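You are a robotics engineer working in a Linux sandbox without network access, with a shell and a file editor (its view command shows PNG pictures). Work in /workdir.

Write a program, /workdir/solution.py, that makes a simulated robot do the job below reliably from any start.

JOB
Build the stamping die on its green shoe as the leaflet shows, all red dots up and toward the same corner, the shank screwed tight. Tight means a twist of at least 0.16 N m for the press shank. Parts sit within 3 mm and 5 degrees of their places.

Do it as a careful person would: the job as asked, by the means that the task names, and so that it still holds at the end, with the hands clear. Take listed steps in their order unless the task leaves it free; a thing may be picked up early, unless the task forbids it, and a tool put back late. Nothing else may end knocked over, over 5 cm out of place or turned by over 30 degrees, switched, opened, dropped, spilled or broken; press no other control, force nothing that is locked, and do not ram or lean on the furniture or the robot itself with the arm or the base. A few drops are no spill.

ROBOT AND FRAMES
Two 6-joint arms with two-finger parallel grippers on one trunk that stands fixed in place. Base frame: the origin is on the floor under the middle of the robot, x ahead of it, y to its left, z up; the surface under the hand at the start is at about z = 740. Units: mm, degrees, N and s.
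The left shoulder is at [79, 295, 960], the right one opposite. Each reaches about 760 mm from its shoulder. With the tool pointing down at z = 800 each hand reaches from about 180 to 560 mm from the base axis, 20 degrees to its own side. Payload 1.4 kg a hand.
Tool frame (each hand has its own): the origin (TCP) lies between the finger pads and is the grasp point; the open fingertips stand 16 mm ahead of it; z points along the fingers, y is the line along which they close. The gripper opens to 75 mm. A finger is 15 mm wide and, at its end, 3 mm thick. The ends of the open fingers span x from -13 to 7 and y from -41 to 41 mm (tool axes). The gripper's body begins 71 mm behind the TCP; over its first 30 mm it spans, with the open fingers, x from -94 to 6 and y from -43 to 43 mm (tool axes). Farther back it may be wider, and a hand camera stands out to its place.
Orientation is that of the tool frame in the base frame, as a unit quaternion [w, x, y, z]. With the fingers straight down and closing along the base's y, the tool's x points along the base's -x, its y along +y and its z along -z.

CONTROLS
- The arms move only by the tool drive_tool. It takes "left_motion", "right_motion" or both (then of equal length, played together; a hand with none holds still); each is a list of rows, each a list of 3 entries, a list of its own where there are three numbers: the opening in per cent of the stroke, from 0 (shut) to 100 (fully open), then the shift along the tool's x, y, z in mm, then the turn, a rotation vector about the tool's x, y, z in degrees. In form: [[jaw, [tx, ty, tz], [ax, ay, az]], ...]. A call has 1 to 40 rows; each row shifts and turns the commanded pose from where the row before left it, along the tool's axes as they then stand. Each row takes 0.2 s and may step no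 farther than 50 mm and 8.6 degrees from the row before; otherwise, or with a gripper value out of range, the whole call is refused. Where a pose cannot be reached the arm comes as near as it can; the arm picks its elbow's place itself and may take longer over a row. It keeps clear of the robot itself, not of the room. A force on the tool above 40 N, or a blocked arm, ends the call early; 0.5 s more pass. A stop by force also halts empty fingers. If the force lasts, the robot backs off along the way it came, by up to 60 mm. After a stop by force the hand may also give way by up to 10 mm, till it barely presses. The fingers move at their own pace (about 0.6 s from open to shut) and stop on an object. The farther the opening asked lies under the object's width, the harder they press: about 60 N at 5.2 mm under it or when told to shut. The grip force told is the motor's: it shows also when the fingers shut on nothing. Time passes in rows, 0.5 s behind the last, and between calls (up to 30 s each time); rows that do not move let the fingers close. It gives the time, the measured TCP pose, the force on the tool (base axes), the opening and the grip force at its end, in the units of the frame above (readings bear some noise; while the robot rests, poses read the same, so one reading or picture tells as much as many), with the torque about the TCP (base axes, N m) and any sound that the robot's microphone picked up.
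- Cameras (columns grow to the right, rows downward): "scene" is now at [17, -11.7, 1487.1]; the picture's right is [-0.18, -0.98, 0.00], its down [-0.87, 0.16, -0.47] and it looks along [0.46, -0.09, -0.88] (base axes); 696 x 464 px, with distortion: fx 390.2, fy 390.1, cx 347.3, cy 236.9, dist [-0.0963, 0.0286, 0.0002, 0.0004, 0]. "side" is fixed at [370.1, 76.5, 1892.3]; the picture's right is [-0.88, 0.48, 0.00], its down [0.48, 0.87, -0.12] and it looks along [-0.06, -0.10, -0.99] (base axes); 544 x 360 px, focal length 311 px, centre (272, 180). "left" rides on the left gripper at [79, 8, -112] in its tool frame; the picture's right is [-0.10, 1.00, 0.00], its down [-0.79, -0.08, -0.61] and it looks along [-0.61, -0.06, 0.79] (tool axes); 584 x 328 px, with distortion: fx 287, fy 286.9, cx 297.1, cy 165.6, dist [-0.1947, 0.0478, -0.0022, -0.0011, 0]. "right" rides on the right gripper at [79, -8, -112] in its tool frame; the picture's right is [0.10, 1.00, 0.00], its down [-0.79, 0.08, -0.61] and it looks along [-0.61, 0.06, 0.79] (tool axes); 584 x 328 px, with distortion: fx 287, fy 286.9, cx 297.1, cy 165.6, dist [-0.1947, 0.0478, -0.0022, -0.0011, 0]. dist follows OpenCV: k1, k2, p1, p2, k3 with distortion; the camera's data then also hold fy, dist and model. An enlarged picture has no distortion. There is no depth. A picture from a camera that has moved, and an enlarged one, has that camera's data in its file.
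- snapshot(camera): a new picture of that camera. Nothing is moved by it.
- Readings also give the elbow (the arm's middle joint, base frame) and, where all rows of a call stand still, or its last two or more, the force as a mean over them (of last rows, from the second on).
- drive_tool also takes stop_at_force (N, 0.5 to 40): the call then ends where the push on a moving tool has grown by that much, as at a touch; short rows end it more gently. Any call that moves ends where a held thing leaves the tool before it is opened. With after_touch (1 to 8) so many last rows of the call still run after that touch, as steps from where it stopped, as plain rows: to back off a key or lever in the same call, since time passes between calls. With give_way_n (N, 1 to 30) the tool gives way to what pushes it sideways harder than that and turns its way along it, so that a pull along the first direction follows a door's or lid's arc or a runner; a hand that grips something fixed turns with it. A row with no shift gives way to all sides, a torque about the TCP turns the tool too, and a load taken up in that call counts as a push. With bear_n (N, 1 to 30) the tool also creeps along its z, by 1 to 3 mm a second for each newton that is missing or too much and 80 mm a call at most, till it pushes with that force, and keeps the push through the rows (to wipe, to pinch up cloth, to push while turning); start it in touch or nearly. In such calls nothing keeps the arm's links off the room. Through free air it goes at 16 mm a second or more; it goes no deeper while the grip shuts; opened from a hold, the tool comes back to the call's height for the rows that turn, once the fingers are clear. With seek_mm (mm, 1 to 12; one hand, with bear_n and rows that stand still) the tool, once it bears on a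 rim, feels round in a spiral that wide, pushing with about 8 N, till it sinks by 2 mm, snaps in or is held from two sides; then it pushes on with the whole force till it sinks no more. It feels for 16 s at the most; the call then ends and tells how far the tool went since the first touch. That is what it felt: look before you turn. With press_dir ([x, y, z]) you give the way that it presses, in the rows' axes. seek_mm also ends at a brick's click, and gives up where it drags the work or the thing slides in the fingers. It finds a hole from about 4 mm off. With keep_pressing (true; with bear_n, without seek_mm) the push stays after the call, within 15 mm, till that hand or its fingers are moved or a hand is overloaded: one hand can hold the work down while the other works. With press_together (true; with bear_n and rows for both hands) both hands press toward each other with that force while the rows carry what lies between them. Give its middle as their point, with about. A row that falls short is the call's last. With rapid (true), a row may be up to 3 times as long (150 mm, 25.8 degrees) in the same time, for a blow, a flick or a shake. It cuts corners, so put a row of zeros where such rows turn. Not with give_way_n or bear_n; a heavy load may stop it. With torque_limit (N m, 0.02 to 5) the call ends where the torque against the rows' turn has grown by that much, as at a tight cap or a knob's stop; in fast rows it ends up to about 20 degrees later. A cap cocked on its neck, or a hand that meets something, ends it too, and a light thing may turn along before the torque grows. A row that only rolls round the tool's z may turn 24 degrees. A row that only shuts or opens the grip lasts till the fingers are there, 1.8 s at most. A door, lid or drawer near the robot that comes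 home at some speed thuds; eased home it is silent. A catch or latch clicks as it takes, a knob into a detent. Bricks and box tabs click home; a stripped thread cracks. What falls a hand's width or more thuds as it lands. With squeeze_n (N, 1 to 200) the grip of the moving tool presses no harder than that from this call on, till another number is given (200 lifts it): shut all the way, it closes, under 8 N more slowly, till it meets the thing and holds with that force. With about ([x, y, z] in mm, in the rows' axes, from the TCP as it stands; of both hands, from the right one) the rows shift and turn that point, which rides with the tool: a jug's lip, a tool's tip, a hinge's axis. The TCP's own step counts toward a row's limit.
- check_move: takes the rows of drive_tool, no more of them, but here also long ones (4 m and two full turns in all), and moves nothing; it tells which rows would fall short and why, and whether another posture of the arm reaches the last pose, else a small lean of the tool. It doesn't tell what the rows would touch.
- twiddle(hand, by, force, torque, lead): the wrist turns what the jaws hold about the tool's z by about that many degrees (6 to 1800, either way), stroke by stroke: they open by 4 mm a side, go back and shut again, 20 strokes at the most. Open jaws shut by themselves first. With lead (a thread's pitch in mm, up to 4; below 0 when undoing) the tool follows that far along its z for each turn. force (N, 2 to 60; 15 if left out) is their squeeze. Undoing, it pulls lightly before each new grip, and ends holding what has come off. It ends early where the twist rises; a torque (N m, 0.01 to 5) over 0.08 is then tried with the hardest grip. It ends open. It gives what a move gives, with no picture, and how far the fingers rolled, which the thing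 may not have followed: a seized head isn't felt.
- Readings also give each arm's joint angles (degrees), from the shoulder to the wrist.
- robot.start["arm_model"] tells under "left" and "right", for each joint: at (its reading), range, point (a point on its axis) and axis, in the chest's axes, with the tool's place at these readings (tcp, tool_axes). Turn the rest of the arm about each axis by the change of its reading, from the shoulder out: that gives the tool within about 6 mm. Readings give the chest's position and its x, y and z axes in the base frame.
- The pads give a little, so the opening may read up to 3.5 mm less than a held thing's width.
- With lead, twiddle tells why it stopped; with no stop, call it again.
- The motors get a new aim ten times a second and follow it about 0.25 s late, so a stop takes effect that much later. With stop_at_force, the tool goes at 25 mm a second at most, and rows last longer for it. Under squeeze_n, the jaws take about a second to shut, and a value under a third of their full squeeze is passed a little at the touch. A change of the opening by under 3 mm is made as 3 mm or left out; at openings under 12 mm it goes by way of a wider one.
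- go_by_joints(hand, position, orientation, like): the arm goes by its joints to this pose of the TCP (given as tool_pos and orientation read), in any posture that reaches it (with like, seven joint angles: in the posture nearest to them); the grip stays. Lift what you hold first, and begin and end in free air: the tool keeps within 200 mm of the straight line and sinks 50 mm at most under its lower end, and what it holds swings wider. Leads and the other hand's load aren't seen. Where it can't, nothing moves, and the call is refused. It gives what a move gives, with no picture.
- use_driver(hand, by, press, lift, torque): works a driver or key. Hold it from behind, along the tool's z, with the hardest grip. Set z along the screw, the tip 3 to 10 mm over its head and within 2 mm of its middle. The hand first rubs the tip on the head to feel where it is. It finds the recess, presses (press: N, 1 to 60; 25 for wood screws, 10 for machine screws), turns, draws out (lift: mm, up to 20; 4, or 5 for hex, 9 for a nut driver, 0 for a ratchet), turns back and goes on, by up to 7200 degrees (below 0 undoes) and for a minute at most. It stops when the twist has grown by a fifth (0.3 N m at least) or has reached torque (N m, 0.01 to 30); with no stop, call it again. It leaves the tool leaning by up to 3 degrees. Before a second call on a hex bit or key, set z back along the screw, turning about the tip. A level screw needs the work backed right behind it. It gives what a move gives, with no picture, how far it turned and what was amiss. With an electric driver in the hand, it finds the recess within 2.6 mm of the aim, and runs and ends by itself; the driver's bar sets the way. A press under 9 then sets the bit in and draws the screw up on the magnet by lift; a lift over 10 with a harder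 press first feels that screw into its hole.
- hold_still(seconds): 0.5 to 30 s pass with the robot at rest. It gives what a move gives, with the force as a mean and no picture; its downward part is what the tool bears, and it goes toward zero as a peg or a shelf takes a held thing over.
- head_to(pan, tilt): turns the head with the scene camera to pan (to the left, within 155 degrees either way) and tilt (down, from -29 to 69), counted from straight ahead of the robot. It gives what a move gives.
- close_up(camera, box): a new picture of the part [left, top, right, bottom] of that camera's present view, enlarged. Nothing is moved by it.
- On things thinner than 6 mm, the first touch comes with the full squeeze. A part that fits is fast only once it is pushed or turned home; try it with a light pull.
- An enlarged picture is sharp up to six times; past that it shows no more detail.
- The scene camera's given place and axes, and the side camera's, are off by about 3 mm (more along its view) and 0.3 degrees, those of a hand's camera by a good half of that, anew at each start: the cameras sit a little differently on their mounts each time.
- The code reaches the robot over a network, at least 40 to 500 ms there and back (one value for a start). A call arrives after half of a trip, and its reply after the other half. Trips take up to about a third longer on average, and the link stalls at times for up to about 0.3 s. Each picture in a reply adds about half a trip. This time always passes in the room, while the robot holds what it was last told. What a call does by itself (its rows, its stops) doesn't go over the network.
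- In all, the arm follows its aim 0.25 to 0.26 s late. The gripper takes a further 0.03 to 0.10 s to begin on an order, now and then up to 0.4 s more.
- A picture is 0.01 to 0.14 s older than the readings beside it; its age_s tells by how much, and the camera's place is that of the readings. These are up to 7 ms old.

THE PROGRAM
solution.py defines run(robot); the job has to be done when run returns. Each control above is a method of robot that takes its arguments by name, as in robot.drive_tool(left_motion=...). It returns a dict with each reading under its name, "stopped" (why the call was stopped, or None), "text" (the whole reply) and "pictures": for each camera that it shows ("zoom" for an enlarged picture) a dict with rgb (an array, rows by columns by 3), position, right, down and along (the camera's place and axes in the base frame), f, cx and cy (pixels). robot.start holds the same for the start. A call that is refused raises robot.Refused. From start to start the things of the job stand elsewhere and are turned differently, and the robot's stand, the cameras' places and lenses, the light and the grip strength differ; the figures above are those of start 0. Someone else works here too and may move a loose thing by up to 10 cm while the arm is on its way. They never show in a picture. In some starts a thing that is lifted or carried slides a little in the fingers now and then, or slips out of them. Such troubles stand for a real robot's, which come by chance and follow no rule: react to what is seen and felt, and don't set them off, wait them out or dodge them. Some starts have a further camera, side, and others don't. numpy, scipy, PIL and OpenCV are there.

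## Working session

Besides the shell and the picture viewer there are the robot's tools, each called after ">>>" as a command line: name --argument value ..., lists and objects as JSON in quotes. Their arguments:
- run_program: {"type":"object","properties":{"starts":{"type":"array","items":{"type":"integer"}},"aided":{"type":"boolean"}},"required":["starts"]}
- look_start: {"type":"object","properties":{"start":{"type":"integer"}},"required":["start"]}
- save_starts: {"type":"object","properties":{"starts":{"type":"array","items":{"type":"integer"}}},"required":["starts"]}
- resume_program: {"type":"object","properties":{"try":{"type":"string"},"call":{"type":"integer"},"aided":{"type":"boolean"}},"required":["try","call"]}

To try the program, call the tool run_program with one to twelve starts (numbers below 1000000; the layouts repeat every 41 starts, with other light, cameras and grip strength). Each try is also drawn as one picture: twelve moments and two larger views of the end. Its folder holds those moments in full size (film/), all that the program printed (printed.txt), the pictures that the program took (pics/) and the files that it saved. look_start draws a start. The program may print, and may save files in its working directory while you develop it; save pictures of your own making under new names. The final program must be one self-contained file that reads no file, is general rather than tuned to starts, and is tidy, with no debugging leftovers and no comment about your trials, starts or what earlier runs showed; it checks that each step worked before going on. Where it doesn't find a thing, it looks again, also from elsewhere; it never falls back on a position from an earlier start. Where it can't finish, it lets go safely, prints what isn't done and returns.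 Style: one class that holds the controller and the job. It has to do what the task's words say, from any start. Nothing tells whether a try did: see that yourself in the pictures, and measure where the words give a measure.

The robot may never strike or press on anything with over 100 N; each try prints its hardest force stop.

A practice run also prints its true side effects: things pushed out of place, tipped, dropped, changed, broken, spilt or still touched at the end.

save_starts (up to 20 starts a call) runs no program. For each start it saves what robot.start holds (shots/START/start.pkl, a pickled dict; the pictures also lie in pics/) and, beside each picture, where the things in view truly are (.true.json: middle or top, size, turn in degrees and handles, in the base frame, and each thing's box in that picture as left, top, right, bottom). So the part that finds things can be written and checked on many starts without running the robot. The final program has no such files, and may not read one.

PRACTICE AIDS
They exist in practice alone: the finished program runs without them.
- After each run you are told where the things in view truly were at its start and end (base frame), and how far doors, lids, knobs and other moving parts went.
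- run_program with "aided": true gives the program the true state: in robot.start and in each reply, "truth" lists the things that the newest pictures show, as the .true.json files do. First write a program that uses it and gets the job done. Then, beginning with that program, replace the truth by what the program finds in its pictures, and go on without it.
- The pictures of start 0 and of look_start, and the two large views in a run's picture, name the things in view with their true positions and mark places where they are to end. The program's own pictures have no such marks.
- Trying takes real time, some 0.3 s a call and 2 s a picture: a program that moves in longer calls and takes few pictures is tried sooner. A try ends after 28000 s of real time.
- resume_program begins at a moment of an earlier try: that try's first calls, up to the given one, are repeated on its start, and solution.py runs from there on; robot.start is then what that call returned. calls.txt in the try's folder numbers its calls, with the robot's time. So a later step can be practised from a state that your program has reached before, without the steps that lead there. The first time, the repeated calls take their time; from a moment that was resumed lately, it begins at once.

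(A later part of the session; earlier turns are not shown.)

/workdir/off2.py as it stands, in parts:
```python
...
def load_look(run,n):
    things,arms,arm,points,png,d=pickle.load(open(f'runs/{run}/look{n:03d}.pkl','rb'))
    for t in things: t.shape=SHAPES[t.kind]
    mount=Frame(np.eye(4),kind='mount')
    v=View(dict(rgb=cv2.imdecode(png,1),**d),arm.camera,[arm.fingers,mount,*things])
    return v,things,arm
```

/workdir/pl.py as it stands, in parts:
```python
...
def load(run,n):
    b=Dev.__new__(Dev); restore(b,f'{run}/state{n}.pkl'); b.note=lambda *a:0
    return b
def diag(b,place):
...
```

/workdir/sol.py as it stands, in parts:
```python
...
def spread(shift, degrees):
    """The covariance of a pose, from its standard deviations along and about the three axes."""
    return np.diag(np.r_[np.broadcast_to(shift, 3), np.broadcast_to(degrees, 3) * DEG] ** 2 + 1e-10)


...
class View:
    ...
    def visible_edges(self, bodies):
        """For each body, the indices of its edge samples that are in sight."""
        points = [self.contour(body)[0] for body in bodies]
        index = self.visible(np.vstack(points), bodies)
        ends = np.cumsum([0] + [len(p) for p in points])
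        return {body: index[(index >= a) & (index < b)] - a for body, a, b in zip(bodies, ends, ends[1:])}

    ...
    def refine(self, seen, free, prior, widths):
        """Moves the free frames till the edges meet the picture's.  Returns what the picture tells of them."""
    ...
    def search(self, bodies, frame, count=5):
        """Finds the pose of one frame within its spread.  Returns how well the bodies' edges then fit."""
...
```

```bash
cd /workdir; ls runs/033_start43 | grep -v look | head -40; cat lg.py; python3 lg.py runs/033_start43 740 830 170
```

```text
calls.txt
film
film.png
log.txt
over14.png
over158.png
over178.png
pics
printed.txt
solution.py
state112.pkl
state136.pkl
state14.pkl
state148.pkl
state158.pkl
state168.pkl
state178.pkl
state188.pkl
state205.pkl
state232.pkl
state260.pkl
state286.pkl
state3.pkl
state304.pkl
state336.pkl
state363.pkl
state391.pkl
state417.pkl
state44.pkl
state444.pkl
state540.pkl
state560.pkl
state562.pkl
state66.pkl
state88.pkl
import sys,re
L=open(sys.argv[1]+'/log.txt').read().split('\n')
if len(sys.argv)>2:
    a,b=float(sys.argv[2]),float(sys.argv[3])
    for l in L:
        try: t=float(l.split()[0])
        except: print(l); continue
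        if a<=t<=b: print(re.sub(r' +',' ',re.sub(r'(-?\d+\.\d\d)(?=[^[]*\]|.*gap)',lambda m:f'{float(m.group(1)):.1f}',l) if ' . ' in l or 'error' in l else l)[:int(sys.argv[4]) if len(sys.argv)>4 else 170])
else:
    out=''
    for l in L:
        if ' error ' in l:
            v=[float(x) for x in re.findall(r'-?[\d.]+',l)[1:]]
            out+=f" ({(v[0]**2+v[1]**2)**.5:.1f},{(v[3]**2+v[4]**2+v[5]**2)**.5:.0f}d,z{v[2]:.0f})"
        elif '   . ' in l:
            if ' r 32 ' in l: out+=' W'
        elif 'FAILED' in l: out+=' '+re.search(r'look.*?\]',l).group(0)+'FAIL'
        elif ' hold ' in l:
            v=[float(x) for x in re.findall(r'-?[\d.]+',l)[2:]]
            if v[0]<0.62 or max(map(abs,v[1:4]))>2.5 or max(map(abs,v[4:]))>3: out+=' '+re.sub(' +',' ',l[8:])
        elif ' look ' in l or ' seek ' in l: pass
        elif ' plan ' in l: out+=' '+' '.join(re.sub(r'np.float64|array|(?<=\.\d)\d+','',l).split()[2:]).replace(' None','')
        elif ' MARK ' in l: out+='\n'+l.split()[0]+' #'+l.split()[-1]+(' recover' if 'recover' in l else '')
        else: out+='\n'+l[:200]
    print(out)
 746.1 . r 29 miss [-0.9 -0.8 -1.8 | -0.2 0.2 -0.5] F [0.8, 0.5, 0.6] Tz 0.0 gap 36.70 0.10 
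 746.1 look 209 shank [0.81 0.79 0. ] f 334 rel [-0.14 0.32 0.00 | 0.33 0.01 0.39] 
 746.1 look 210 shank [0.87 0.78 0. ] f 334 rel [-0.12 -0.22 0.01 | 0.04 -0.06 -0.11] 
 747.8 . r 1 miss [-0.0 0.6 -0.3 | 0.1 0.3 0.3] F [-0.4, -0.4, -0.1] Tz -0.0 gap 36.70 0.00 
 747.8 look 211 shank [0.86 0.81 0. ] f 337 rel [0.23 0.48 0.15 | 0.25 -0.05 0.14] 
 749.3 . r 1 miss [-0.0 0.6 -0.3 | 0.2 0.3 0.3] F [0.0, 0.3, 0.7] Tz 0.0 gap 25.70 60.50 
 755.6 . r 29 miss [1.2 -0.7 2.1 | -0.2 -0.2 0.1] F [3.1, -0.6, 9.2] Tz 0.0 gap 25.70 59.90 
 755.6 hold 212 shank 0.82 [0.31 0.05 0.10 | 0.02 1.45 -0.00]
 755.6 look 212 top plate [0.84 0.91 0.94] f 332 rel [-0.38 0.11 -0.58 | -0.51 0.38 -0.18] 
 755.6 error [0.2 -0.8 0.2 | -0.0 0.9 -179.6]
 757.5 . r 1 miss [1.4 -0.7 2.6 | -0.2 -0.2 -0.0] F [0.3, 0.7, -0.3] Tz 0.0 gap 36.70 0.10 
 763.9 . r 29 miss [-2.2 -0.5 -1.5 | -0.1 -0.1 0.1] F [-1.5, -0.8, -0.1] Tz 0.0 gap 36.70 0.10 
 763.9 look 213 shank [0.83 0.78 0. ] f 335 rel [-0.25 0.36 -0.18 | 0.35 -0.06 0.04] 
 763.9 look 214 shank [0.86 0.76 0. ] f 333 rel [-0.08 -0.18 0.06 | 0.08 -0.03 0.02] 
 765.6 . r 1 miss [-0.4 0.8 0.2 | 0.6 0.1 0.3] F [-0.7, -0.6, -0.4] Tz 0.0 gap 36.70 0.00 
 765.6 look 215 shank [0.87 0.81 0. ] f 337 rel [0.34 -0.20 -0.01 | 0.00 0.02 0.00] 
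 767.1 . r 1 miss [-0.4 0.7 0.2 | 0.5 0.2 0.3] F [0.1, -0.2, 0.3] Tz -0.0 gap 25.70 60.40 
 773.5 . r 29 miss [0.5 -0.1 2.4 | -0.4 -0.2 12.0] F [-0.2, -0.3, 3.0] Tz -0.1 gap 25.70 59.90 stopped in row 27 (right hand): the torque grew by the amount asked; the co
 773.5 hold 216 shank 0.82 [0.46 -0.05 0.17 | 0.20 1.53 -0.00]
 773.5 look 216 top plate [0.85 0.92 0.94] f 299 rel [-0.20 -0.25 -0.42 | -0.25 0.29 -0.68] 
 773.5 error [0.3 -0.5 -0.3 | 0.1 1.2 -168.8]
 775.0 . r 1 miss [-0.2 -0.2 -0.5 | 0.2 0.0 0.7] F [-0.4, 0.6, -0.6] Tz 0.0 gap 36.70 0.10 
 781.1 . r 28 miss [0.1 -0.3 -0.1 | -0.1 -0.3 0.2] F [-1.1, -1.2, -0.7] Tz -0.0 gap 36.70 0.00 
 781.1 look 217 shank [0.85 0.81 0. ] f 331 rel [0.36 0.25 0.19 | 0.31 -0.15 0.41] 
 781.1 look 218 shank [0.87 0.8 0. ] f 331 rel [-0.08 -0.13 -0.05 | 0.08 -0.05 -0.03] 
 783.1 . r 1 miss [-0.0 -0.2 0.0 | -0.1 -0.3 0.1] F [0.0, -1.0, 0.3] Tz -0.1 gap 25.90 59.70 
 788.3 . r 30 miss [0.8 0.2 1.1 | -0.1 0.1 29.0] F [-0.9, 0.1, 0.3] Tz -0.0 gap 25.90 60.00 stopped in row 11 (right hand): the torque grew by the amount asked; the comma
 788.3 hold 219 shank 0.80 [-0.18 0.11 -0.11 | -0.31 -0.18 0.01]
 788.3 look 219 top plate [0.69 0.9 0.89] f 344 rel [-0.76 0.74 -0.07 | 0.12 -0.13 0.61] 
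 788.3 error [0.2 0.1 -0.1 | 0.1 -0.1 -7.1]
 790.0 . r 1 miss [-0.0 0.1 -0.0 | -0.2 0.0 -0.0] F [-0.3, -0.9, 0.3] Tz -0.0 gap 31.90 0.10 
 791.8 . r 6 miss [0.3 -0.0 -0.6 | 0.1 0.1 0.0] F [-0.2, -0.6, -1.5] Tz -0.0 gap 31.90 0.10 
 791.8 look 220 shank [0.86 0.77 0. ] f 435 rel [0.01 -0.94 -0.01 | 0.02 0.02 0.16] 
 791.8 error [-0.0 0.3 -0.2 | 0.6 0.2 -0.2]
 791.8 MARK straighten 540
 793.8 . r 2 miss [-1.1 -0.0 0.1 | 0.2 -0.2 -0.3] F [0.2, -0.7, -0.5] Tz -0.0 gap 74.60 0.10 
 793.8 look 221 top plate [0.82 0.89 0.97] f 440 rel [-0.43 0.59 0.16 | 0.07 -0.08 -0.41] 
 793.8 error [-0.4 0.8 0.1 | 0.4 0.1 -2.6]
 798.2 . r 16 miss [1.8 -0.9 0.7 | -0.3 0.2 0.1] F [0.5, 0.3, 0.5] Tz 0.0 gap 74.60 0.00 
 798.2 look 222 top plate [0.82 0.94 0.91] f 291 rel [0.69 0.16 -0.12 | 0.11 -0.14 0.09] 
 800.1 . r 4 miss [-1.2 0.4 0.4 | -0.0 0.1 0.1] F [0.7, 0.6, 0.7] Tz 0.0 gap 67.70 0.10 
 800.1 look 223 top plate [0.81 0.89 0.83] f 274 rel [-0.09 -0.18 0.20 | 0.05 -0.08 -0.02] 
 802.2 . r 5 miss [0.1 0.4 -0.1 | 0.1 0.1 -0.1] F [-0.4, 0.4, 0.7] Tz 0.0 gap 67.70 0.00 
 802.2 look 224 top plate [0.84 0.92 0.76] f 249 rel [0.35 0.16 -0.30 | -0.07 -0.00 -0.06] 
 804.1 . r 1 miss [-0.4 0.1 -0.2 | -0.1 -0.2 0.0] F [-1.2, -0.1, -0.8] Tz 0.0 gap 55.90 59.80 
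 805.3 . r 3 miss [0.1 -0.1 0.6 | 0.1 0.1 -1.3] F [-2.5, 0.9, -0.8] Tz -0.1 gap 55.90 59.90 
 805.3 hold 225 top plate 0.84 [0.48 -0.14 -0.34 | -0.24 0.20 -0.19]
 805.3 error [-0.4 -0.2 0.4 | 0.3 0.3 -1.1]
 806.4 . r 2 miss [-0.6 1.0 0.1 | 0.2 0.1 -0.3] F [2.3, -1.1, 4.4] Tz -0.2 gap 55.90 59.80 
 806.4 hold 226 top plate 0.86 [-0.03 0.02 0.01 | 0.02 0.11 -0.02]
 806.4 error [-0.6 1.1 -0.0 | 0.2 0.2 -0.3]
 807.4 . r 1 miss [-0.4 0.8 0.5 | 0.2 0.1 -0.1] F [2.6, -0.1, 2.4] Tz -0.1 gap 55.90 59.70 
 807.4 hold 227 top plate 0.84 [0.03 0.03 -0.03 | -0.00 0.04 0.01]
 807.4 error [-0.5 0.9 0.0 | 0.2 0.1 -0.2]
 808.3 . r 1 miss [-0.5 0.5 0.2 | 0.2 0.1 -0.1] F [1.4, -0.5, 6.2] Tz -0.2 gap 55.90 60.20 
 808.3 hold 228 top plate 0.85 [0.01 -0.05 0.06 | 0.03 0.09 0.00]
 808.3 error [-0.6 0.5 -0.3 | 0.2 0.2 -0.1]
 809.5 . r 1 miss [0.8 -0.8 -0.5 | -0.1 -0.2 1.0] F [0.4, -0.7, 0.4] Tz -0.0 gap 62.90 0.00 
 811.2 . r 6 miss [0.1 0.4 -1.7 | -0.0 0.0 0.3] F [0.6, 0.1, -0.9] Tz -0.0 gap 62.90 0.20 
 811.2 look 229 top plate [0.74 0.93 0.84] f 289 rel [0.14 -0.30 -0.40 | 0.08 -0.04 -0.10] 
 811.2 error [-0.2 0.6 0.1 | 0.5 0.1 -0.1]
 811.2 MARK straighten 560
 814.0 . r 8 miss [1.9 0.0 0.8 | -0.3 -0.4 0.2] F [-0.1, -0.2, 0.9] Tz 0.0 gap 74.90 0.00 
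 814.0 look 230 top plate [0.78 0.86 0.96] f 339 rel [-0.15 -0.84 1.16 | -0.08 0.41 -0.32] 
 814.0 error [-0.7 0.8 -0.0 | 0.1 0.3 -0.6]
 814.0 MARK recover 562
 818.3 . r 16 miss [-0.2 -0.3 -0.4 | 0.3 0.5 0.3] F [-1.0, 0.8, -1.1] Tz 0.0 gap 74.90 0.00 
 818.3 real 1015.29
```

```bash
cd /workdir && for s in 43 55 53 95 88 89 84 49; do echo == $s; grep -A400 -m1 "MARK straighten" runs/033_start$s/log.txt | grep -E "error|MARK str" | cut -c1-70 | awk '{printf "%s; ", $0} END {print ""}' | sed 's/  */ /g; s/error //g; s/MARK straighten/\n S/g'; done; python3 -c "
import json
print(json.load(open('shots/2/pics/000_scene.true.json'))['things'][0])"
```

```text
== 43
 791.8 
 S 540; 793.8 [-0.44 0.83 0.06 | 0.39 0.06 -2.59]; 805.3 [-0.44 -0.24 0.40 | 0.32 0.31 -1.09]; 806.4 [-0.58 1.05 -0.01 | 0.19 0.20 -0.27]; 807.4 [-0.46 0.88 0.02 | 0.19 0.12 -0.17]; 808.3 [-0.57 0.53 -0.34 | 0.16 0.21 -0.06]; 811.2 [-0.16 0.60 0.08 | 0.53 0.12 -0.11]; 811.2 
 S 560; 814.0 [-0.67 0.77 -0.04 | 0.09 0.27 -0.59]; 
== 55
1175.3 
 S 657; 1178.4 [-0.02 -0.46 -0.13 | 0.06 -0.11 -2.91]; 1194.4 [0.06 0.07 -0.61 | 0.19 -0.24 -1.60]; 1196.3 [0.06 -0.11 -0.72 | -0.04 -0.12 -0.56]; 1200.8 [-0.09 -0.22 -0.10 | 0.30 -0.37 -0.52]; 1200.8 
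 S 673; 1205.8 [0.78 -0.16 0.09 | 0.31 -0.09 -1.16]; 
== 53
 818.8 
 S 581; 820.7 [-0.61 0.50 0.07 | 0.25 0.01 -3.43]; 832.2 [-0.81 1.04 0.13 | 0.11 -0.04 -1.10]; 833.4 [-0.15 0.34 0.26 | 0.28 0.15 -0.20]; 836.6 [-0.32 -0.24 0.12 | -0.07 0.06 -0.89]; 836.6 
 S 599; 840.0 [-0.35 0.15 -0.02 | 0.12 -0.06 -1.29]; 
== 95
 906.7 
 S 609; 909.1 [0.29 1.26 -0.25 | -0.06 -0.57 -2.05]; 925.2 [-0.40 -0.28 -0.92 | 0.28 -0.09 -1.12]; 926.6 [-0.12 0.15 -0.64 | 0.05 0.16 -0.21]; 929.9 [-0.34 -0.48 1.62 | 0.52 -0.11 -0.08]; 929.9 
 S 629; 932.9 [0.81 -0.17 0.08 | 0.22 -0.10 -0.75]; 
== 88
 757.9 
 S 473; 760.0 [0.02 0.28 -0.03 | 0.23 -0.13 -2.27]; 773.7 [0.14 0.48 -0.12 | 0.37 -0.31 -0.58]; 777.3 [-0.58 0.57 0.35 | 0.55 -0.71 -0.24]; 777.3 
 S 487; 779.9 [-0.31 0.17 0.04 | 0.04 -0.15 -1.58]; 790.6 [-0.28 0.84 -0.19 | 0.05 -0.16 -0.47]; 792.0 [-0.28 -0.04 -0.08 | 0.06 -0.23 -0.47]; 795.6 [-0.22 0.24 -0.07 | 0.61 -0.65 -0.10]; 795.6 
 S 503; 798.0 [0.06 -0.09 -0.00 | 0.07 -0.13 -1.25]; 
== 89
 848.6 
 S 507; 851.3 [0.17 0.35 0.09 | -0.11 0.11 -1.40]; 863.7 [0.13 0.42 -0.03 | 0.46 -0.17 -0.77]; 865.5 [-0.01 0.72 -0.04 | 0.37 -0.16 -0.27]; 867.1 [0.21 0.28 -0.42 | 0.26 0.03 0.06]; 871.7 [0.17 -0.60 0.57 | 0.67 -0.33 -0.03]; 871.7 
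 S 525; 874.5 [0.34 0.22 0.11 | 0.42 0.05 -0.52]; 
== 84
1126.8 
 S 601; 1129.6 [-1.57 -0.96 0.06 | 0.02 0.16 -2.17]; 1146.0 [-0.53 -0.66 -0.22 | 0.13 -0.08 -0.39]; 1147.8 [-0.68 0.20 -0.42 | -0.13 -0.08 -0.18]; 1149.6 [-0.45 -0.21 -0.42 | -0.13 -0.09 -0.06]; 1153.7 [-0.80 -0.88 0.33 | 0.01 0.09 -1.02]; 1153.7 
 S 621; 1157.0 [-1.54 -0.55 0.25 | -0.04 0.54 -0.97]; 1169.7 [-0.55 -0.47 -0.66 | 0.01 0.44 -0.28]; 1171.6 [-0.63 -0.13 -0.68 | -0.11 0.27 -0.18]; 1173.4 [-0.35 0.00 -0.79 | 0.04 0.23 0.11]; 1178.2 [-0.70 -0.61 0.58 | -0.05 -0.03 -0.76]; 1178.2 
 S 639; 1181.4 [-1.22 -0.21 0.31 | -0.04 0.50 -0.40]; 
== 49
 729.5 
 S 514; 731.4 [0.52 1.91 -0.13 | 0.10 0.13 -2.44]; 746.0 [0.43 0.84 -0.25 | 0.04 -0.02 -1.55]; 747.2 [0.04 1.09 0.18 | 0.34 -0.37 -0.26]; 748.3 [-0.00 0.06 0.18 | 0.13 0.01 0.09]; 751.3 [-0.20 0.68 0.68 | 0.34 -0.09 0.08]; 751.3 
 S 534; 753.9 [-0.35 0.81 0.35 | 0.22 0.20 -0.32]; 
{'name': 'die shoe', 'centre': [283.0, -262.0, 756.0], 'size': [170.0, 100.0, 33.0], 'yaw': -3.0, 'tilt': 0, 'foot_top_z': [740.0, 773.0], 'box': [390, 212, 444, 277]}
```

View /workdir/runs/033_start43/look230.jpg

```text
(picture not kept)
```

```bash
cd /workdir && cat off2.py; cat > q9.py <<'EE'
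from off2 import *
import glob
TR={43:(-1,3),55:(0,0),53:(0,1),95:(2,2),88:(1,0),89:(0,1),84:(-2,0),49:(0,1)}
for s,tr in TR.items():
    fs=sorted(glob.glob(f'runs/033_start{s}/look*.pkl'))
    for f in fs[-2:]:
      out=[]
      for mode in ('asis','wide','wide+tool'):
        view,things,arm=load_look(f'033_start{s}',int(f[-7:-4]))
        shoe=[t for t in things if t.kind=='shoe'][0]; bodies=[shoe]+[t for t in things if t.parent is shoe]
        top=[t for t in things if t.kind=='top plate'][0]
        tool=arm.tool
        if mode!='asis':
            for t in bodies[1:]:
                if t.kind not in('insert','guide'): t.cov=spread((5,5,0.3),(0.3,0.3,4)) if t.kind not in('pillar',) else spread((0.5,0.5,0.3),(3,3,1))
        if mode=='wide+tool': tool.cov=tool.cov+spread(3,1.5)
        free=[tool,*bodies]; prior=[fr.T if fr.seat is None else fr.seat for fr in free]
        own=shoe.cov; shoe.cov=spread(3,0.5); view.search(bodies,shoe); shoe.cov=own
        I=view.refine(view.visible_edges(bodies),free,prior,(3,5,3,3,3,3))
        P=np.linalg.inv(I+block_diag(*[np.linalg.inv(fr.cov) for fr in free])); k=6*free.index(top)
        e=shoe.T[:2,:2]@top.T[:2,3]
        out.append(f'{mode} {e.round(1)} sd{np.sqrt(np.diag(P)[k:k+2]).round(1)}')
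      print(s,tr,*out,'tool sd',(np.sqrt(np.diag(arm.tool.cov-spread(3,1.5))[3:])/DEG).round(2))
EE
OMP_NUM_THREADS=1 python3 q9.py
```

```text
from devb import *
import glob,re
def load_look(run,n):
    things,arms,arm,points,png,d=pickle.load(open(f'runs/{run}/look{n:03d}.pkl','rb'))
    for t in things: t.shape=SHAPES[t.kind]
    mount=Frame(np.eye(4),kind='mount')
    v=View(dict(rgb=cv2.imdecode(png,1),**d),arm.camera,[arm.fingers,mount,*things])
    return v,things,arm
43 (-1, 3) asis [-0.1  0.6] sd[0.3 0.3] wide [-0.7  0.9] sd[0.6 0.3] wide+tool [-1.4  1. ] sd[0.8 0.5] tool sd [0.36 0.45 0.43]
43 (-1, 3) asis [-0.6  0.8] sd[0.2 0.3] wide [-0.8  1.1] sd[0.3 0.3] wide+tool [-0.3  1.4] sd[0.4 0.5] tool sd [0.36 0.45 0.43]
55 (0, 0) asis [-0.3 -0.4] sd[0.4 0.3] wide [-0.2 -0.4] sd[0.7 0.3] wide+tool [-0.  -0.3] sd[0.9 0.5] tool sd [0.36 0.45 0.43]
55 (0, 0) asis [ 0.8 -0.2] sd[0.2 0.2] wide [ 0.9 -0.4] sd[0.2 0.3] wide+tool [ 1.  -0.7] sd[0.3 0.4] tool sd [0.37 0.45 0.43]
53 (0, 1) asis [-0.1 -0.4] sd[0.4 0.3] wide [-0.2 -0.8] sd[0.6 0.3] wide+tool [-0.3 -1.2] sd[0.8 0.5] tool sd [0.38 0.44 0.43]
53 (0, 1) asis [-0.4  0.2] sd[0.2 0.3] wide [-0.5  0.3] sd[0.3 0.3] wide+tool [-0.   0.8] sd[0.4 0.5] tool sd [0.38 0.44 0.43]
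95 (2, 2) asis [-0.3 -0.5] sd[0.3 0.3] wide [-0.1  0. ] sd[0.6 0.3] wide+tool [0.2 0.2] sd[0.8 0.5] tool sd [0.39 0.43 0.43]
95 (2, 2) asis [ 0.8 -0.2] sd[0.4 0.3] wide [1.2 0.3] sd[0.5 0.3] wide+tool [1.2 0.9] sd[0.7 0.5] tool sd [0.38 0.44 0.43]
88 (1, 0) asis [-0.4  0.3] sd[0.4 0.3] wide [-0.7  0.6] sd[0.7 0.3] wide+tool [-1.2  0.8] sd[0.8 0.5] tool sd [0.36 0.45 0.43]
88 (1, 0) asis [-0.  -0.1] sd[0.3 0.3] wide [0.1 0. ] sd[0.5 0.3] wide+tool [0.9 0.1] sd[0.6 0.5] tool sd [0.36 0.45 0.43]
89 (0, 1) asis [ 0.2 -0.6] sd[0.4 0.3] wide [ 0.2 -0.4] sd[0.7 0.3] wide+tool [ 0.9 -0.5] sd[0.9 0.5] tool sd [0.38 0.44 0.43]
89 (0, 1) asis [0.3 0.1] sd[0.3 0.2] wide [0.5 0.4] sd[0.5 0.3] wide+tool [0.8 1.1] sd[0.6 0.5] tool sd [0.38 0.44 0.43]
84 (-2, 0) asis [-0.7 -0.6] sd[0.4 0.3] wide [-1.6 -0.9] sd[0.7 0.3] wide+tool [-1.9 -1.1] sd[0.9 0.5] tool sd [0.36 0.45 0.43]
84 (-2, 0) asis [-1.2 -0.2] sd[0.3 0.3] wide [-1.7 -0.3] sd[0.4 0.3] wide+tool [-2.  -0.1] sd[0.5 0.5] tool sd [0.36 0.45 0.43]
49 (0, 1) asis [-0.3  0.9] sd[0.3 0.3] wide [-0.8  1.7] sd[0.6 0.3] wide+tool [-1.   1.9] sd[0.8 0.5] tool sd [0.37 0.45 0.43]
49 (0, 1) asis [-0.3  0.8] sd[0.3 0.2] wide [-0.4  1. ] sd[0.4 0.3] wide+tool [-0.1  1.1] sd[0.5 0.5] tool sd [0.37 0.44 0.43]
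```

```bash
cd /workdir && python3 lg.py runs/033_start43 | sed -n 6,22p | cut -c1-260; grep -n "SETBACK" runs/033_start43/log.txt runs/033_start84/log.txt
```

```text
108.8 #88 pillar 0.2 (1.5,0d,z20) (0.7,0d,z20) (0.6,0d,z15) (0.2,0d,z0) (0.3,1d,z0)
146.9 #112 pillar 0.2 (0.3,0d,z20) (0.7,0d,z12) (0.5,1d,z0) (0.5,0d,z0)
178.5 #136 stripper inf ((4.0), 'left', ([244.5, 86.5, 740. ]))
 201.4 SETBACK the arm can't get there
201.4 #148 recover
230.0 #158 stripper inf ((2.8), 'left', ([ 34.6, -20. , 0. ])) look 66 stripper [0.2  0.2  0.09]FAIL
 250.4 SETBACK the stripper isn't where it was
250.4 #168 recover
255.2 #178 stripper inf ((5.5), 'left', ([249.4, 121.8 , 740. ])) ((2.7), 'left', ([ 20. , -34.6, 0. ]))
278.7 #188 stripper inf ((2.4), 'left', ([267.7, 55.6, 740. ]))
303.9 #205 stripper 1.4 (0.2,0d,z84) (0.3,0d,z75) (0.5,0d,z1) (0.3,0d,z1)
341.2 #232 spring 0.3 (1.4,1d,z76) (1.1,0d,z75) (0.3,0d,z74) (1.0,1d,z67) (1.1,1d,z-0) (1.3,1d,z0)
373.6 #260 spring 0.3 (0.6,0d,z74) (0.6,0d,z67) (0.9,0d,z-1) (0.3,3d,z1)
402.9 #286 punch plate inf ((1.1), 'left', ([341.2 , 68.7, 740. ]))
433.0 #304 punch plate 0.5 (0.4,0d,z43) (1.1,3d,z37) W (0.8,2d,z35) (0.7,1d,z0) (0.5,0d,z0)
479.5 #336 round punch 1.2 (0.8,1d,z51) (1.3,0d,z44) (1.0,0d,z-0) (0.3,0d,z1)
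515.0 #363 square punch 3.4 ((2.8), 'right', ([ 486.8, -561.5, 740. ])) (1.5,0d,z52) (1.5,1d,z52) (1.3,0d,z52) (0.8,0d,z52) (0.9,1d,z45) (0.9,1d,z0) (0.6,4d,z1)
runs/033_start43/log.txt:206: 201.4 SETBACK the arm can't get there
runs/033_start43/log.txt:221: 250.4 SETBACK the stripper isn't where it was
runs/033_start84/log.txt:111: 134.1 SETBACK the guide slipped out of the fingers
runs/033_start84/log.txt:243: 311.8 SETBACK the arm can't get there
runs/033_start84/log.txt:251: 376.4 SETBACK the arm can't get there
runs/033_start84/log.txt:266: 412.2 SETBACK the stripper isn't where it was
runs/033_start84/log.txt:352: 551.8 SETBACK the spring slipped out of the fingers
```

```bash
cd /workdir && python3 lg.py runs/033_start43 178 304 200; echo; python3 lg.py runs/033_start84 280 480 200 | grep -v " look .*rel" | head -50
```

```text
 178.5 . r 6 miss [-0.1 0.1 -0.2 | 0.0 0.0 -0.1] F [0.2, -0.6, -1.2] Tz -0.0 gap 23.00 0.00 
 178.5 look 58 pillar [0.8 0.82 0.69] f 360 rel [-0.21 -0.62 0.65 | 0.29 0.15 -0.29] 
 178.5 error [0.5 -0.1 0.1 | -0.0 0.3 -0.0]
 178.5 MARK stripper 136
 178.5 plan stripper inf (np.float64(4.093672602590413), 'left', array([244.56, 86.55, 740. ])) None
 184.3 . r 17 miss [1.8 -0.0 0.8 | 0.1 0.3 -0.1] F [-0.3, -1.3, -0.4] Tz 0.0 gap 23.00 0.20 
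 191.1 . l 31 miss [-0.6 0.8 -0.2 | -0.2 -0.1 0.4] F [-1.6, 0.0, 0.6] Tz -0.0 gap 75.00 0.10 
 191.1 look 59 punch plate [0.81 0.81 0.86] f 293 rel [8.75 -12.95 6.44 | 2.86 -0.11 -2.91] 
 193.6 . l 8 miss [1.7 -0.5 -0.1 | 0.2 -0.2 0.0] F [1.2, -1.9, 0.4] Tz 0.0 gap 75.00 0.10 
 193.6 look 60 stripper [0.87 0.87 0.6 ] f 447 rel [-5.72 8.98 -4.72 | -4.53 0.17 -0.28] 
 197.4 . l 15 miss [-1.7 1.0 2.1 | -0.0 0.2 -0.3] F [-0.4, 0.6, 1.0] Tz -0.0 gap 75.00 0.20 
 197.4 look 61 stripper [0.81 0.81 0.66] f 293 rel [-3.39 6.74 -5.12 | -1.17 -0.26 -0.36] 
 199.2 . l 5 miss [3.8 -1.0 0.8 | -0.2 0.6 -0.4] F [-0.2, 0.0, -0.7] Tz 0.0 gap 68.00 0.00 
 199.2 look 62 stripper [0.74 0.74 0.67] f 276 rel [-0.48 0.64 -0.44 | -0.08 -0.01 0.12] 
 200.3 . l 2 miss [1.3 -0.5 -0.1 | -0.0 0.3 0.2] F [0.8, -0.8, -0.1] Tz 0.0 gap 68.00 0.10 
 200.3 look 63 stripper [0.75 0.75 0.7 ] f 279 rel [-0.16 0.01 0.15 | -0.07 -0.05 -0.13] 
 201.4 . l 4 miss [1.2 -0.4 10.3 | -0.3 0.2 0.0] F [-0.9, -0.8, 0.2] Tz -0.0 gap 68.00 0.10 left hand out of reach, approached as far as the arm can: row 2 (row 2: the arm would meet the robot's body;
 201.4 SETBACK the arm can't get there
 201.4 MARK recover 148
 230.0 . l 33 miss [2.1 -1.2 0.1 | 0.3 -0.3 -0.3] F [1.6, -0.2, 0.4] Tz -0.0 gap 68.00 0.00 
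 230.0 MARK stripper 158
 230.0 plan stripper inf None (np.float64(2.8500002635845214), 'left', array([ 34.64, -20. , 0. ]))
 241.7 . l 21 miss [-1.5 0.9 1.5 | -0.1 -0.4 0.1] F [-0.4, -0.1, 0.3] Tz 0.0 gap 75.00 0.00 
 241.7 look 64 stripper [0.85 0.85 0.77] f 334 rel [-0.13 1.25 0.78 | -0.69 -0.10 0.30] 
 243.5 . l 5 miss [0.4 0.5 -0.6 | -0.2 0.4 0.1] F [-1.4, 0.7, 0.3] Tz 0.0 gap 75.00 0.10 
 243.5 look 65 stripper [0.84 0.84 0.73] f 339 rel [0.35 0.07 -0.17 | -0.26 0.01 0.06] 
 244.4 . l 1 miss [-0.3 -1.2 -0.8 | 0.1 0.1 -0.0] F [2.1, -0.4, -1.3] Tz 0.0 gap 75.00 0.00 
 245.6 . l 3 miss [-1.0 0.0 10.7 | -0.1 0.1 0.0] F [0.7, 0.1, 0.6] Tz -0.0 gap 75.00 0.00 stopped in row 3 (left hand): the force on the tool changed by as much as was asked; the commanded pose now li
 246.3 . l 1 miss [0.1 0.5 2.5 | -0.1 0.2 0.2] F [1.8, 0.3, 7.8] Tz -0.1 gap 74.90 0.10 
 248.7 . l 7 miss [-8.2 5.0 4.8 | 1.1 2.2 -0.1] F [-2.9, 1.7, 4.6] Tz 0.0 gap 75.00 0.10 
 250.4 . l 6 miss [7.8 -4.8 -5.5 | -1.2 -2.2 -0.2] F [0.2, 0.6, -0.1] Tz 0.0 gap 75.00 0.10 
 250.4 look 66 stripper [0.2 0.2 0.09] f 306 rel [-0.02 0.81 -0.12 | 0.24 0.06 -0.04] FAILED
 250.4 SETBACK the stripper isn't where it was
 250.4 MARK recover 168
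 255.2 . l 20 miss [-0.9 -1.3 1.4 | 0.4 -0.4 0.0] F [-0.4, 0.1, -1.5] Tz 0.1 gap 75.00 0.00 
 255.2 seek stripper 0.90 [228.44 120.57 744. ]
 255.2 MARK stripper 178
 255.2 plan stripper inf (np.float64(5.507680875985612), 'left', array([249.47, 121.8 , 740. ])) (np.float64(2.7008635695125074), 'left', array([ 20. , -34.64, 0. ]))
 268.7 . l 28 miss [0.3 0.4 0.8 | -0.1 0.0 0.4] F [0.4, -0.1, 0.5] Tz -0.0 gap 75.00 0.10 
 268.7 look 67 stripper [0.78 0.78 0.68] f 326 rel [-1.44 2.52 -0.37 | 0.04 -0.00 0.15] 
 270.5 . l 5 miss [-0.6 0.5 -0.6 | 0.0 0.2 -0.1] F [0.1, 0.0, -0.2] Tz 0.0 gap 75.00 0.10 
 270.5 look 68 stripper [0.78 0.78 0.67] f 311 rel [-0.52 1.10 0.56 | 0.11 0.04 0.22] 
 271.9 . l 3 miss [0.1 0.3 1.4 | 0.1 0.1 0.2] F [1.2, 1.1, 1.2] Tz 0.0 gap 75.00 0.00 
 273.6 . l 1 miss [0.1 0.7 2.0 | 0.1 0.3 -0.8] F [0.8, -1.0, 3.7] Tz -0.1 gap 59.60 14.10 
 276.0 . l 7 miss [-0.6 2.1 -0.9 | 0.7 -0.1 0.5] F [-1.1, 2.0, -1.4] Tz 0.0 gap 55.90 18.80 
 276.9 . l 1 miss [-0.3 0.2 -1.6 | 0.2 -0.4 0.5] F [-0.5, 0.0, 0.7] Tz 0.0 gap 74.90 0.00 
 278.7 . l 6 miss [-0.0 -1.0 -0.8 | -0.2 -0.1 -0.0] F [0.1, 0.3, -0.6] Tz 0.0 gap 74.90 0.10 
 278.7 look 69 stripper [0.79 0.79 0.8 ] f 308 rel [9.42 -0.57 -1.54 | 0.13 -0.19 -19.60] 
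 278.7 MARK stripper 188
 278.7 plan stripper inf (np.float64(2.4273066671729935), 'left', array([267.72, 55.66, 740. ])) None
 283.2 . l 12 miss [1.9 0.2 2.3 | 0.1 0.3 0.4] F [0.4, 0.2, 0.7] Tz 0.0 gap 74.90 0.10 
 283.2 look 70 stripper [0.83 0.83 0.9 ] f 333 rel [-0.38 -0.67 0.35 | -0.27 0.43 -0.28] 
 284.7 . l 4 miss [-1.5 0.2 -1.0 | -0.3 0.1 -0.2] F [-0.1, 1.1, 0.9] Tz -0.0 gap 67.90 0.10 
 284.7 look 71 stripper [0.8 0.8 0.85] f 314 rel [0.40 0.66 -0.19 | -0.03 -0.01 0.22] 
 286.1 . l 3 miss [-0.2 0.4 -0.7 | 0.2 0.1 0.0] F [-0.4, 0.8, 0.7] Tz 0.0 gap 67.90 0.00 
 286.1 look 72 stripper [0.77 0.77 0.82] f 296 rel [-0.18 -0.43 0.62 | -0.16 0.01 -0.04] 
 287.2 . l 1 miss [-0.2 0.5 -0.8 | 0.2 -0.1 0.0] F [-1.3, 1.1, 0.3] Tz 0.0 gap 55.80 59.90 
 289.1 . l 7 miss [1.8 -2.3 -1.5 | -0.4 -0.3 0.1] F [0.3, 0.1, -5.5] Tz -0.0 gap 55.80 59.80 
 289.1 hold 73 stripper 0.84 [0.10 -0.40 0.07 | -0.04 -0.06 -0.04]
 297.8 . l 37 miss [-0.1 4.4 0.8 | 1.0 -0.2 -0.3] F [-0.4, 1.0, -3.9] Tz 0.0 gap 55.80 60.10 
 297.8 hold 74 stripper 0.88 [0.00 -0.02 -0.13 | -0.05 0.01 -0.00]
 298.7 . l 1 miss [0.1 -0.3 -0.3 | 0.5 -0.0 0.1] F [-0.5, 1.5, -3.6] Tz -0.0 gap 55.80 59.60 
 300.4 . l 6 miss [-0.3 -0.1 21.3 | -0.0 0.1 -0.0] F [1.7, 0.5, 0.1] Tz 0.0 gap 55.80 59.50 stopped in row 4 (left hand): the force on the tool changed by as much as was asked; the commanded pose now 
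 301.2 . l 1 miss [0.0 0.2 2.7 | 0.1 0.1 0.0] F [-1.9, 2.5, 9.5] Tz 0.1 gap 55.80 59.90 
 302.1 . l 1 miss [0.2 -0.5 1.1 | -0.1 -0.1 -0.1] F [0.7, 0.1, 2.1] Tz 0.0 gap 62.80 0.10 
 303.9 . l 6 miss [-1.4 0.6 -2.5 | 0.0 0.0 0.1] F [0.0, 0.3, -0.7] Tz 0.0 gap 62.80 0.20 
 303.9 look 75 stripper [0.88 0.88 0.92] f 333 rel [-0.03 0.18 -1.12 | 0.19 0.01 -0.19] 
 303.9 MARK stripper 205
 303.9 plan stripper 1.43 None None


 280.7 . r 6 miss [-0.3 1.4 -0.3 | 0.1 -0.1 0.1] F [1.2, 0.0, -0.4] Tz -0.0 gap 23.10 0.00 
 280.7 error [0.3 -0.1 0.4 | 0.4 -0.4 -0.0]
 280.7 MARK stripper 169
 280.7 plan stripper inf (np.float64(2.5231892185550944), 'left', array([282.63, 108.8 , 740. ])) None
 290.9 . r 34 miss [1.1 -0.2 -0.4 | -0.1 -0.0 0.2] F [0.2, -0.5, 0.0] Tz 0.0 gap 23.10 0.10 
 298.0 . l 31 miss [-0.2 0.9 -0.6 | -0.2 0.0 0.3] F [1.0, 0.7, 0.2] Tz 0.0 gap 75.00 0.10 
 301.2 . l 8 miss [0.7 -0.7 0.7 | 0.2 -0.1 -0.1] F [1.2, -1.2, 0.0] Tz 0.0 gap 75.00 0.00 
 305.8 . l 15 miss [-2.3 0.6 0.4 | -0.3 0.1 -0.1] F [-0.2, 0.0, 0.9] Tz 0.0 gap 75.00 0.10 
 307.8 . l 3 miss [3.2 3.0 5.7 | -0.2 0.6 -0.9] F [-0.8, 0.5, 0.4] Tz 0.0 gap 68.00 0.10 left hand out of reach, approached as far as the arm can: row 2 (row 2: the arm would meet the robot's body; sh
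 309.8 . l 2 miss [1.6 0.4 2.2 | -0.3 0.7 -0.3] F [0.3, 0.6, 0.0] Tz 0.0 gap 68.00 0.00 
 311.8 . l 4 miss [0.9 0.7 12.3 | 0.1 0.4 -0.4] F [0.8, 1.2, 0.1] Tz 0.0 gap 68.00 0.10 left hand out of reach, approached as far as the arm can: row 2 (row 2: the arm would meet the robot's body; sho
 311.8 SETBACK the arm can't get there
 311.8 MARK recover 181
 339.8 . l 32 miss [-1.9 -0.3 -2.9 | -0.0 -0.0 0.2] F [0.4, 1.1, 0.3] Tz -0.0 gap 68.00 0.10 
 339.8 MARK stripper 191
 339.8 plan stripper inf (np.float64(5.227986280941571), 'left', array([287.41, 99.19, 740. ])) None
 374.2 . l 31 miss [-0.4 1.9 3.2 | -0.3 -0.0 0.4] F [-0.2, -0.6, 1.1] Tz 0.0 gap 75.00 0.10 
 376.4 . l 5 miss [3.2 2.6 17.6 | 0.1 0.0 0.2] F [-0.5, 0.5, 0.6] Tz 0.0 gap 68.00 0.00 left hand out of reach, approached as far as the arm can: row 3 (row 3: the arm would meet the robot's body; sho
 376.4 SETBACK the arm can't get there
 376.4 MARK recover 194
 383.7 . l 31 miss [0.7 0.3 -1.6 | -0.1 -0.2 -0.3] F [0.3, 0.2, 0.3] Tz 0.0 gap 68.00 0.00 
 383.7 MARK stripper 204
 383.7 plan stripper inf None (np.float64(2.7704339609694073), 'left', array([ 34.64, -20. , 0. ]))
 400.3 . l 22 miss [1.5 -0.4 -1.1 | 0.4 -0.1 -0.0] F [-0.9, 0.4, 0.0] Tz 0.0 gap 75.00 0.00 
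 402.9 . l 5 miss [-0.7 0.4 -0.9 | -0.2 0.3 0.2] F [0.0, 0.4, -0.1] Tz 0.0 gap 75.00 0.00 
 404.8 . l 1 miss [0.0 -0.5 0.1 | -0.1 0.1 -0.1] F [0.3, 0.3, 0.2] Tz -0.1 gap 75.00 0.10 
 406.3 . l 3 miss [-0.9 -0.3 9.7 | 0.2 0.3 -0.0] F [2.3, 0.1, 0.1] Tz 0.0 gap 75.00 0.00 stopped in row 3 (left hand): the force on the tool changed by as much as was asked; the commanded pose now lie
 407.4 . l 1 miss [0.5 0.1 2.9 | -0.3 0.0 -0.1] F [1.8, 1.8, 8.3] Tz 0.1 gap 74.80 0.00 
 410.1 . l 7 miss [-20.5 9.7 7.4 | 1.4 4.7 -1.2] F [-3.4, 2.1, 8.2] Tz -0.0 gap 74.80 0.20 
 412.2 . l 6 miss [17.1 -8.9 -7.4 | -1.6 -5.1 1.2] F [-0.1, 0.6, -0.7] Tz -0.0 gap 75.00 0.00 
 412.2 SETBACK the stripper isn't where it was
 412.2 MARK recover 214
 418.0 . l 21 miss [0.3 1.1 -0.5 | -0.1 -0.2 -0.0] F [0.9, 0.6, -0.2] Tz -0.0 gap 75.00 0.10 
 418.0 seek stripper 0.89 [232.28 119.75 744. ]
 418.0 MARK stripper 224
 418.0 plan stripper inf (np.float64(5.65327396385741), 'left', array([285.88, 100.78, 740. ])) (np.float64(2.702885080401142), 'left', array([ 20. , -34.64, 0. ]))
 436.9 . l 28 miss [0.4 -1.2 -0.1 | -0.0 0.3 0.1] F [-0.7, -0.2, 0.3] Tz 0.0 gap 75.00 0.10 
 439.5 . l 5 miss [-0.2 0.9 -0.4 | -0.1 -0.1 -0.0] F [0.0, 0.5, 0.3] Tz -0.0 gap 75.00 0.10 
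 441.7 . l 3 miss [0.3 -0.1 -0.0 | 0.3 -0.1 -0.1] F [0.5, 0.0, 0.1] Tz -0.0 gap 75.00 0.10 
 444.2 . l 1 miss [0.5 0.1 0.8 | 0.2 -0.1 -0.6] F [1.8, -1.1, 3.9] Tz -0.1 gap 58.30 15.20 
 446.9 . l 7 miss [0.3 1.1 -1.2 | 0.3 0.1 0.4] F [-0.6, 1.7, -1.6] Tz -0.0 gap 55.90 18.60 
 448.2 . l 1 miss [0.2 0.8 -1.4 | 0.4 0.1 0.5] F [0.4, -1.1, -0.2] Tz -0.0 gap 74.80 0.10 
 450.3 . l 6 miss [-0.1 -0.2 -0.2 | -0.1 -0.1 0.1] F [-0.6, 0.1, -0.4] Tz -0.0 gap 74.80 0.00 
 450.3 MARK stripper 234
 450.3 plan stripper inf (np.float64(2.47280597645513), 'left', array([274.61, 50.88, 740. ])) None
 455.8 . l 12 miss [1.6 -0.0 1.6 | 0.0 -0.1 0.0] F [0.1, -0.1, -0.1] Tz 0.0 gap 74.80 0.10 
 458.2 . l 4 miss [-0.8 -0.2 -1.3 | -0.1 0.3 -0.3] F [-0.3, 0.9, 1.2] Tz 0.0 gap 68.00 0.00 
 460.4 . l 3 miss [-0.1 -0.1 0.9 | -0.2 0.0 0.4] F [0.9, -0.8, 0.2] Tz -0.0 gap 68.00 0.00 
 462.9 . l 1 miss [0.2 0.1 0.7 | -0.2 -0.1 0.4] F [0.9, -0.3, -0.1] Tz -0.0 gap 55.90 60.10 
 465.2 . l 7 miss [0.8 -1.6 -3.4 | -0.3 -0.3 -0.0] F [-0.8, -0.4, -6.1] Tz -0.0 gap 55.90 59.50 
```

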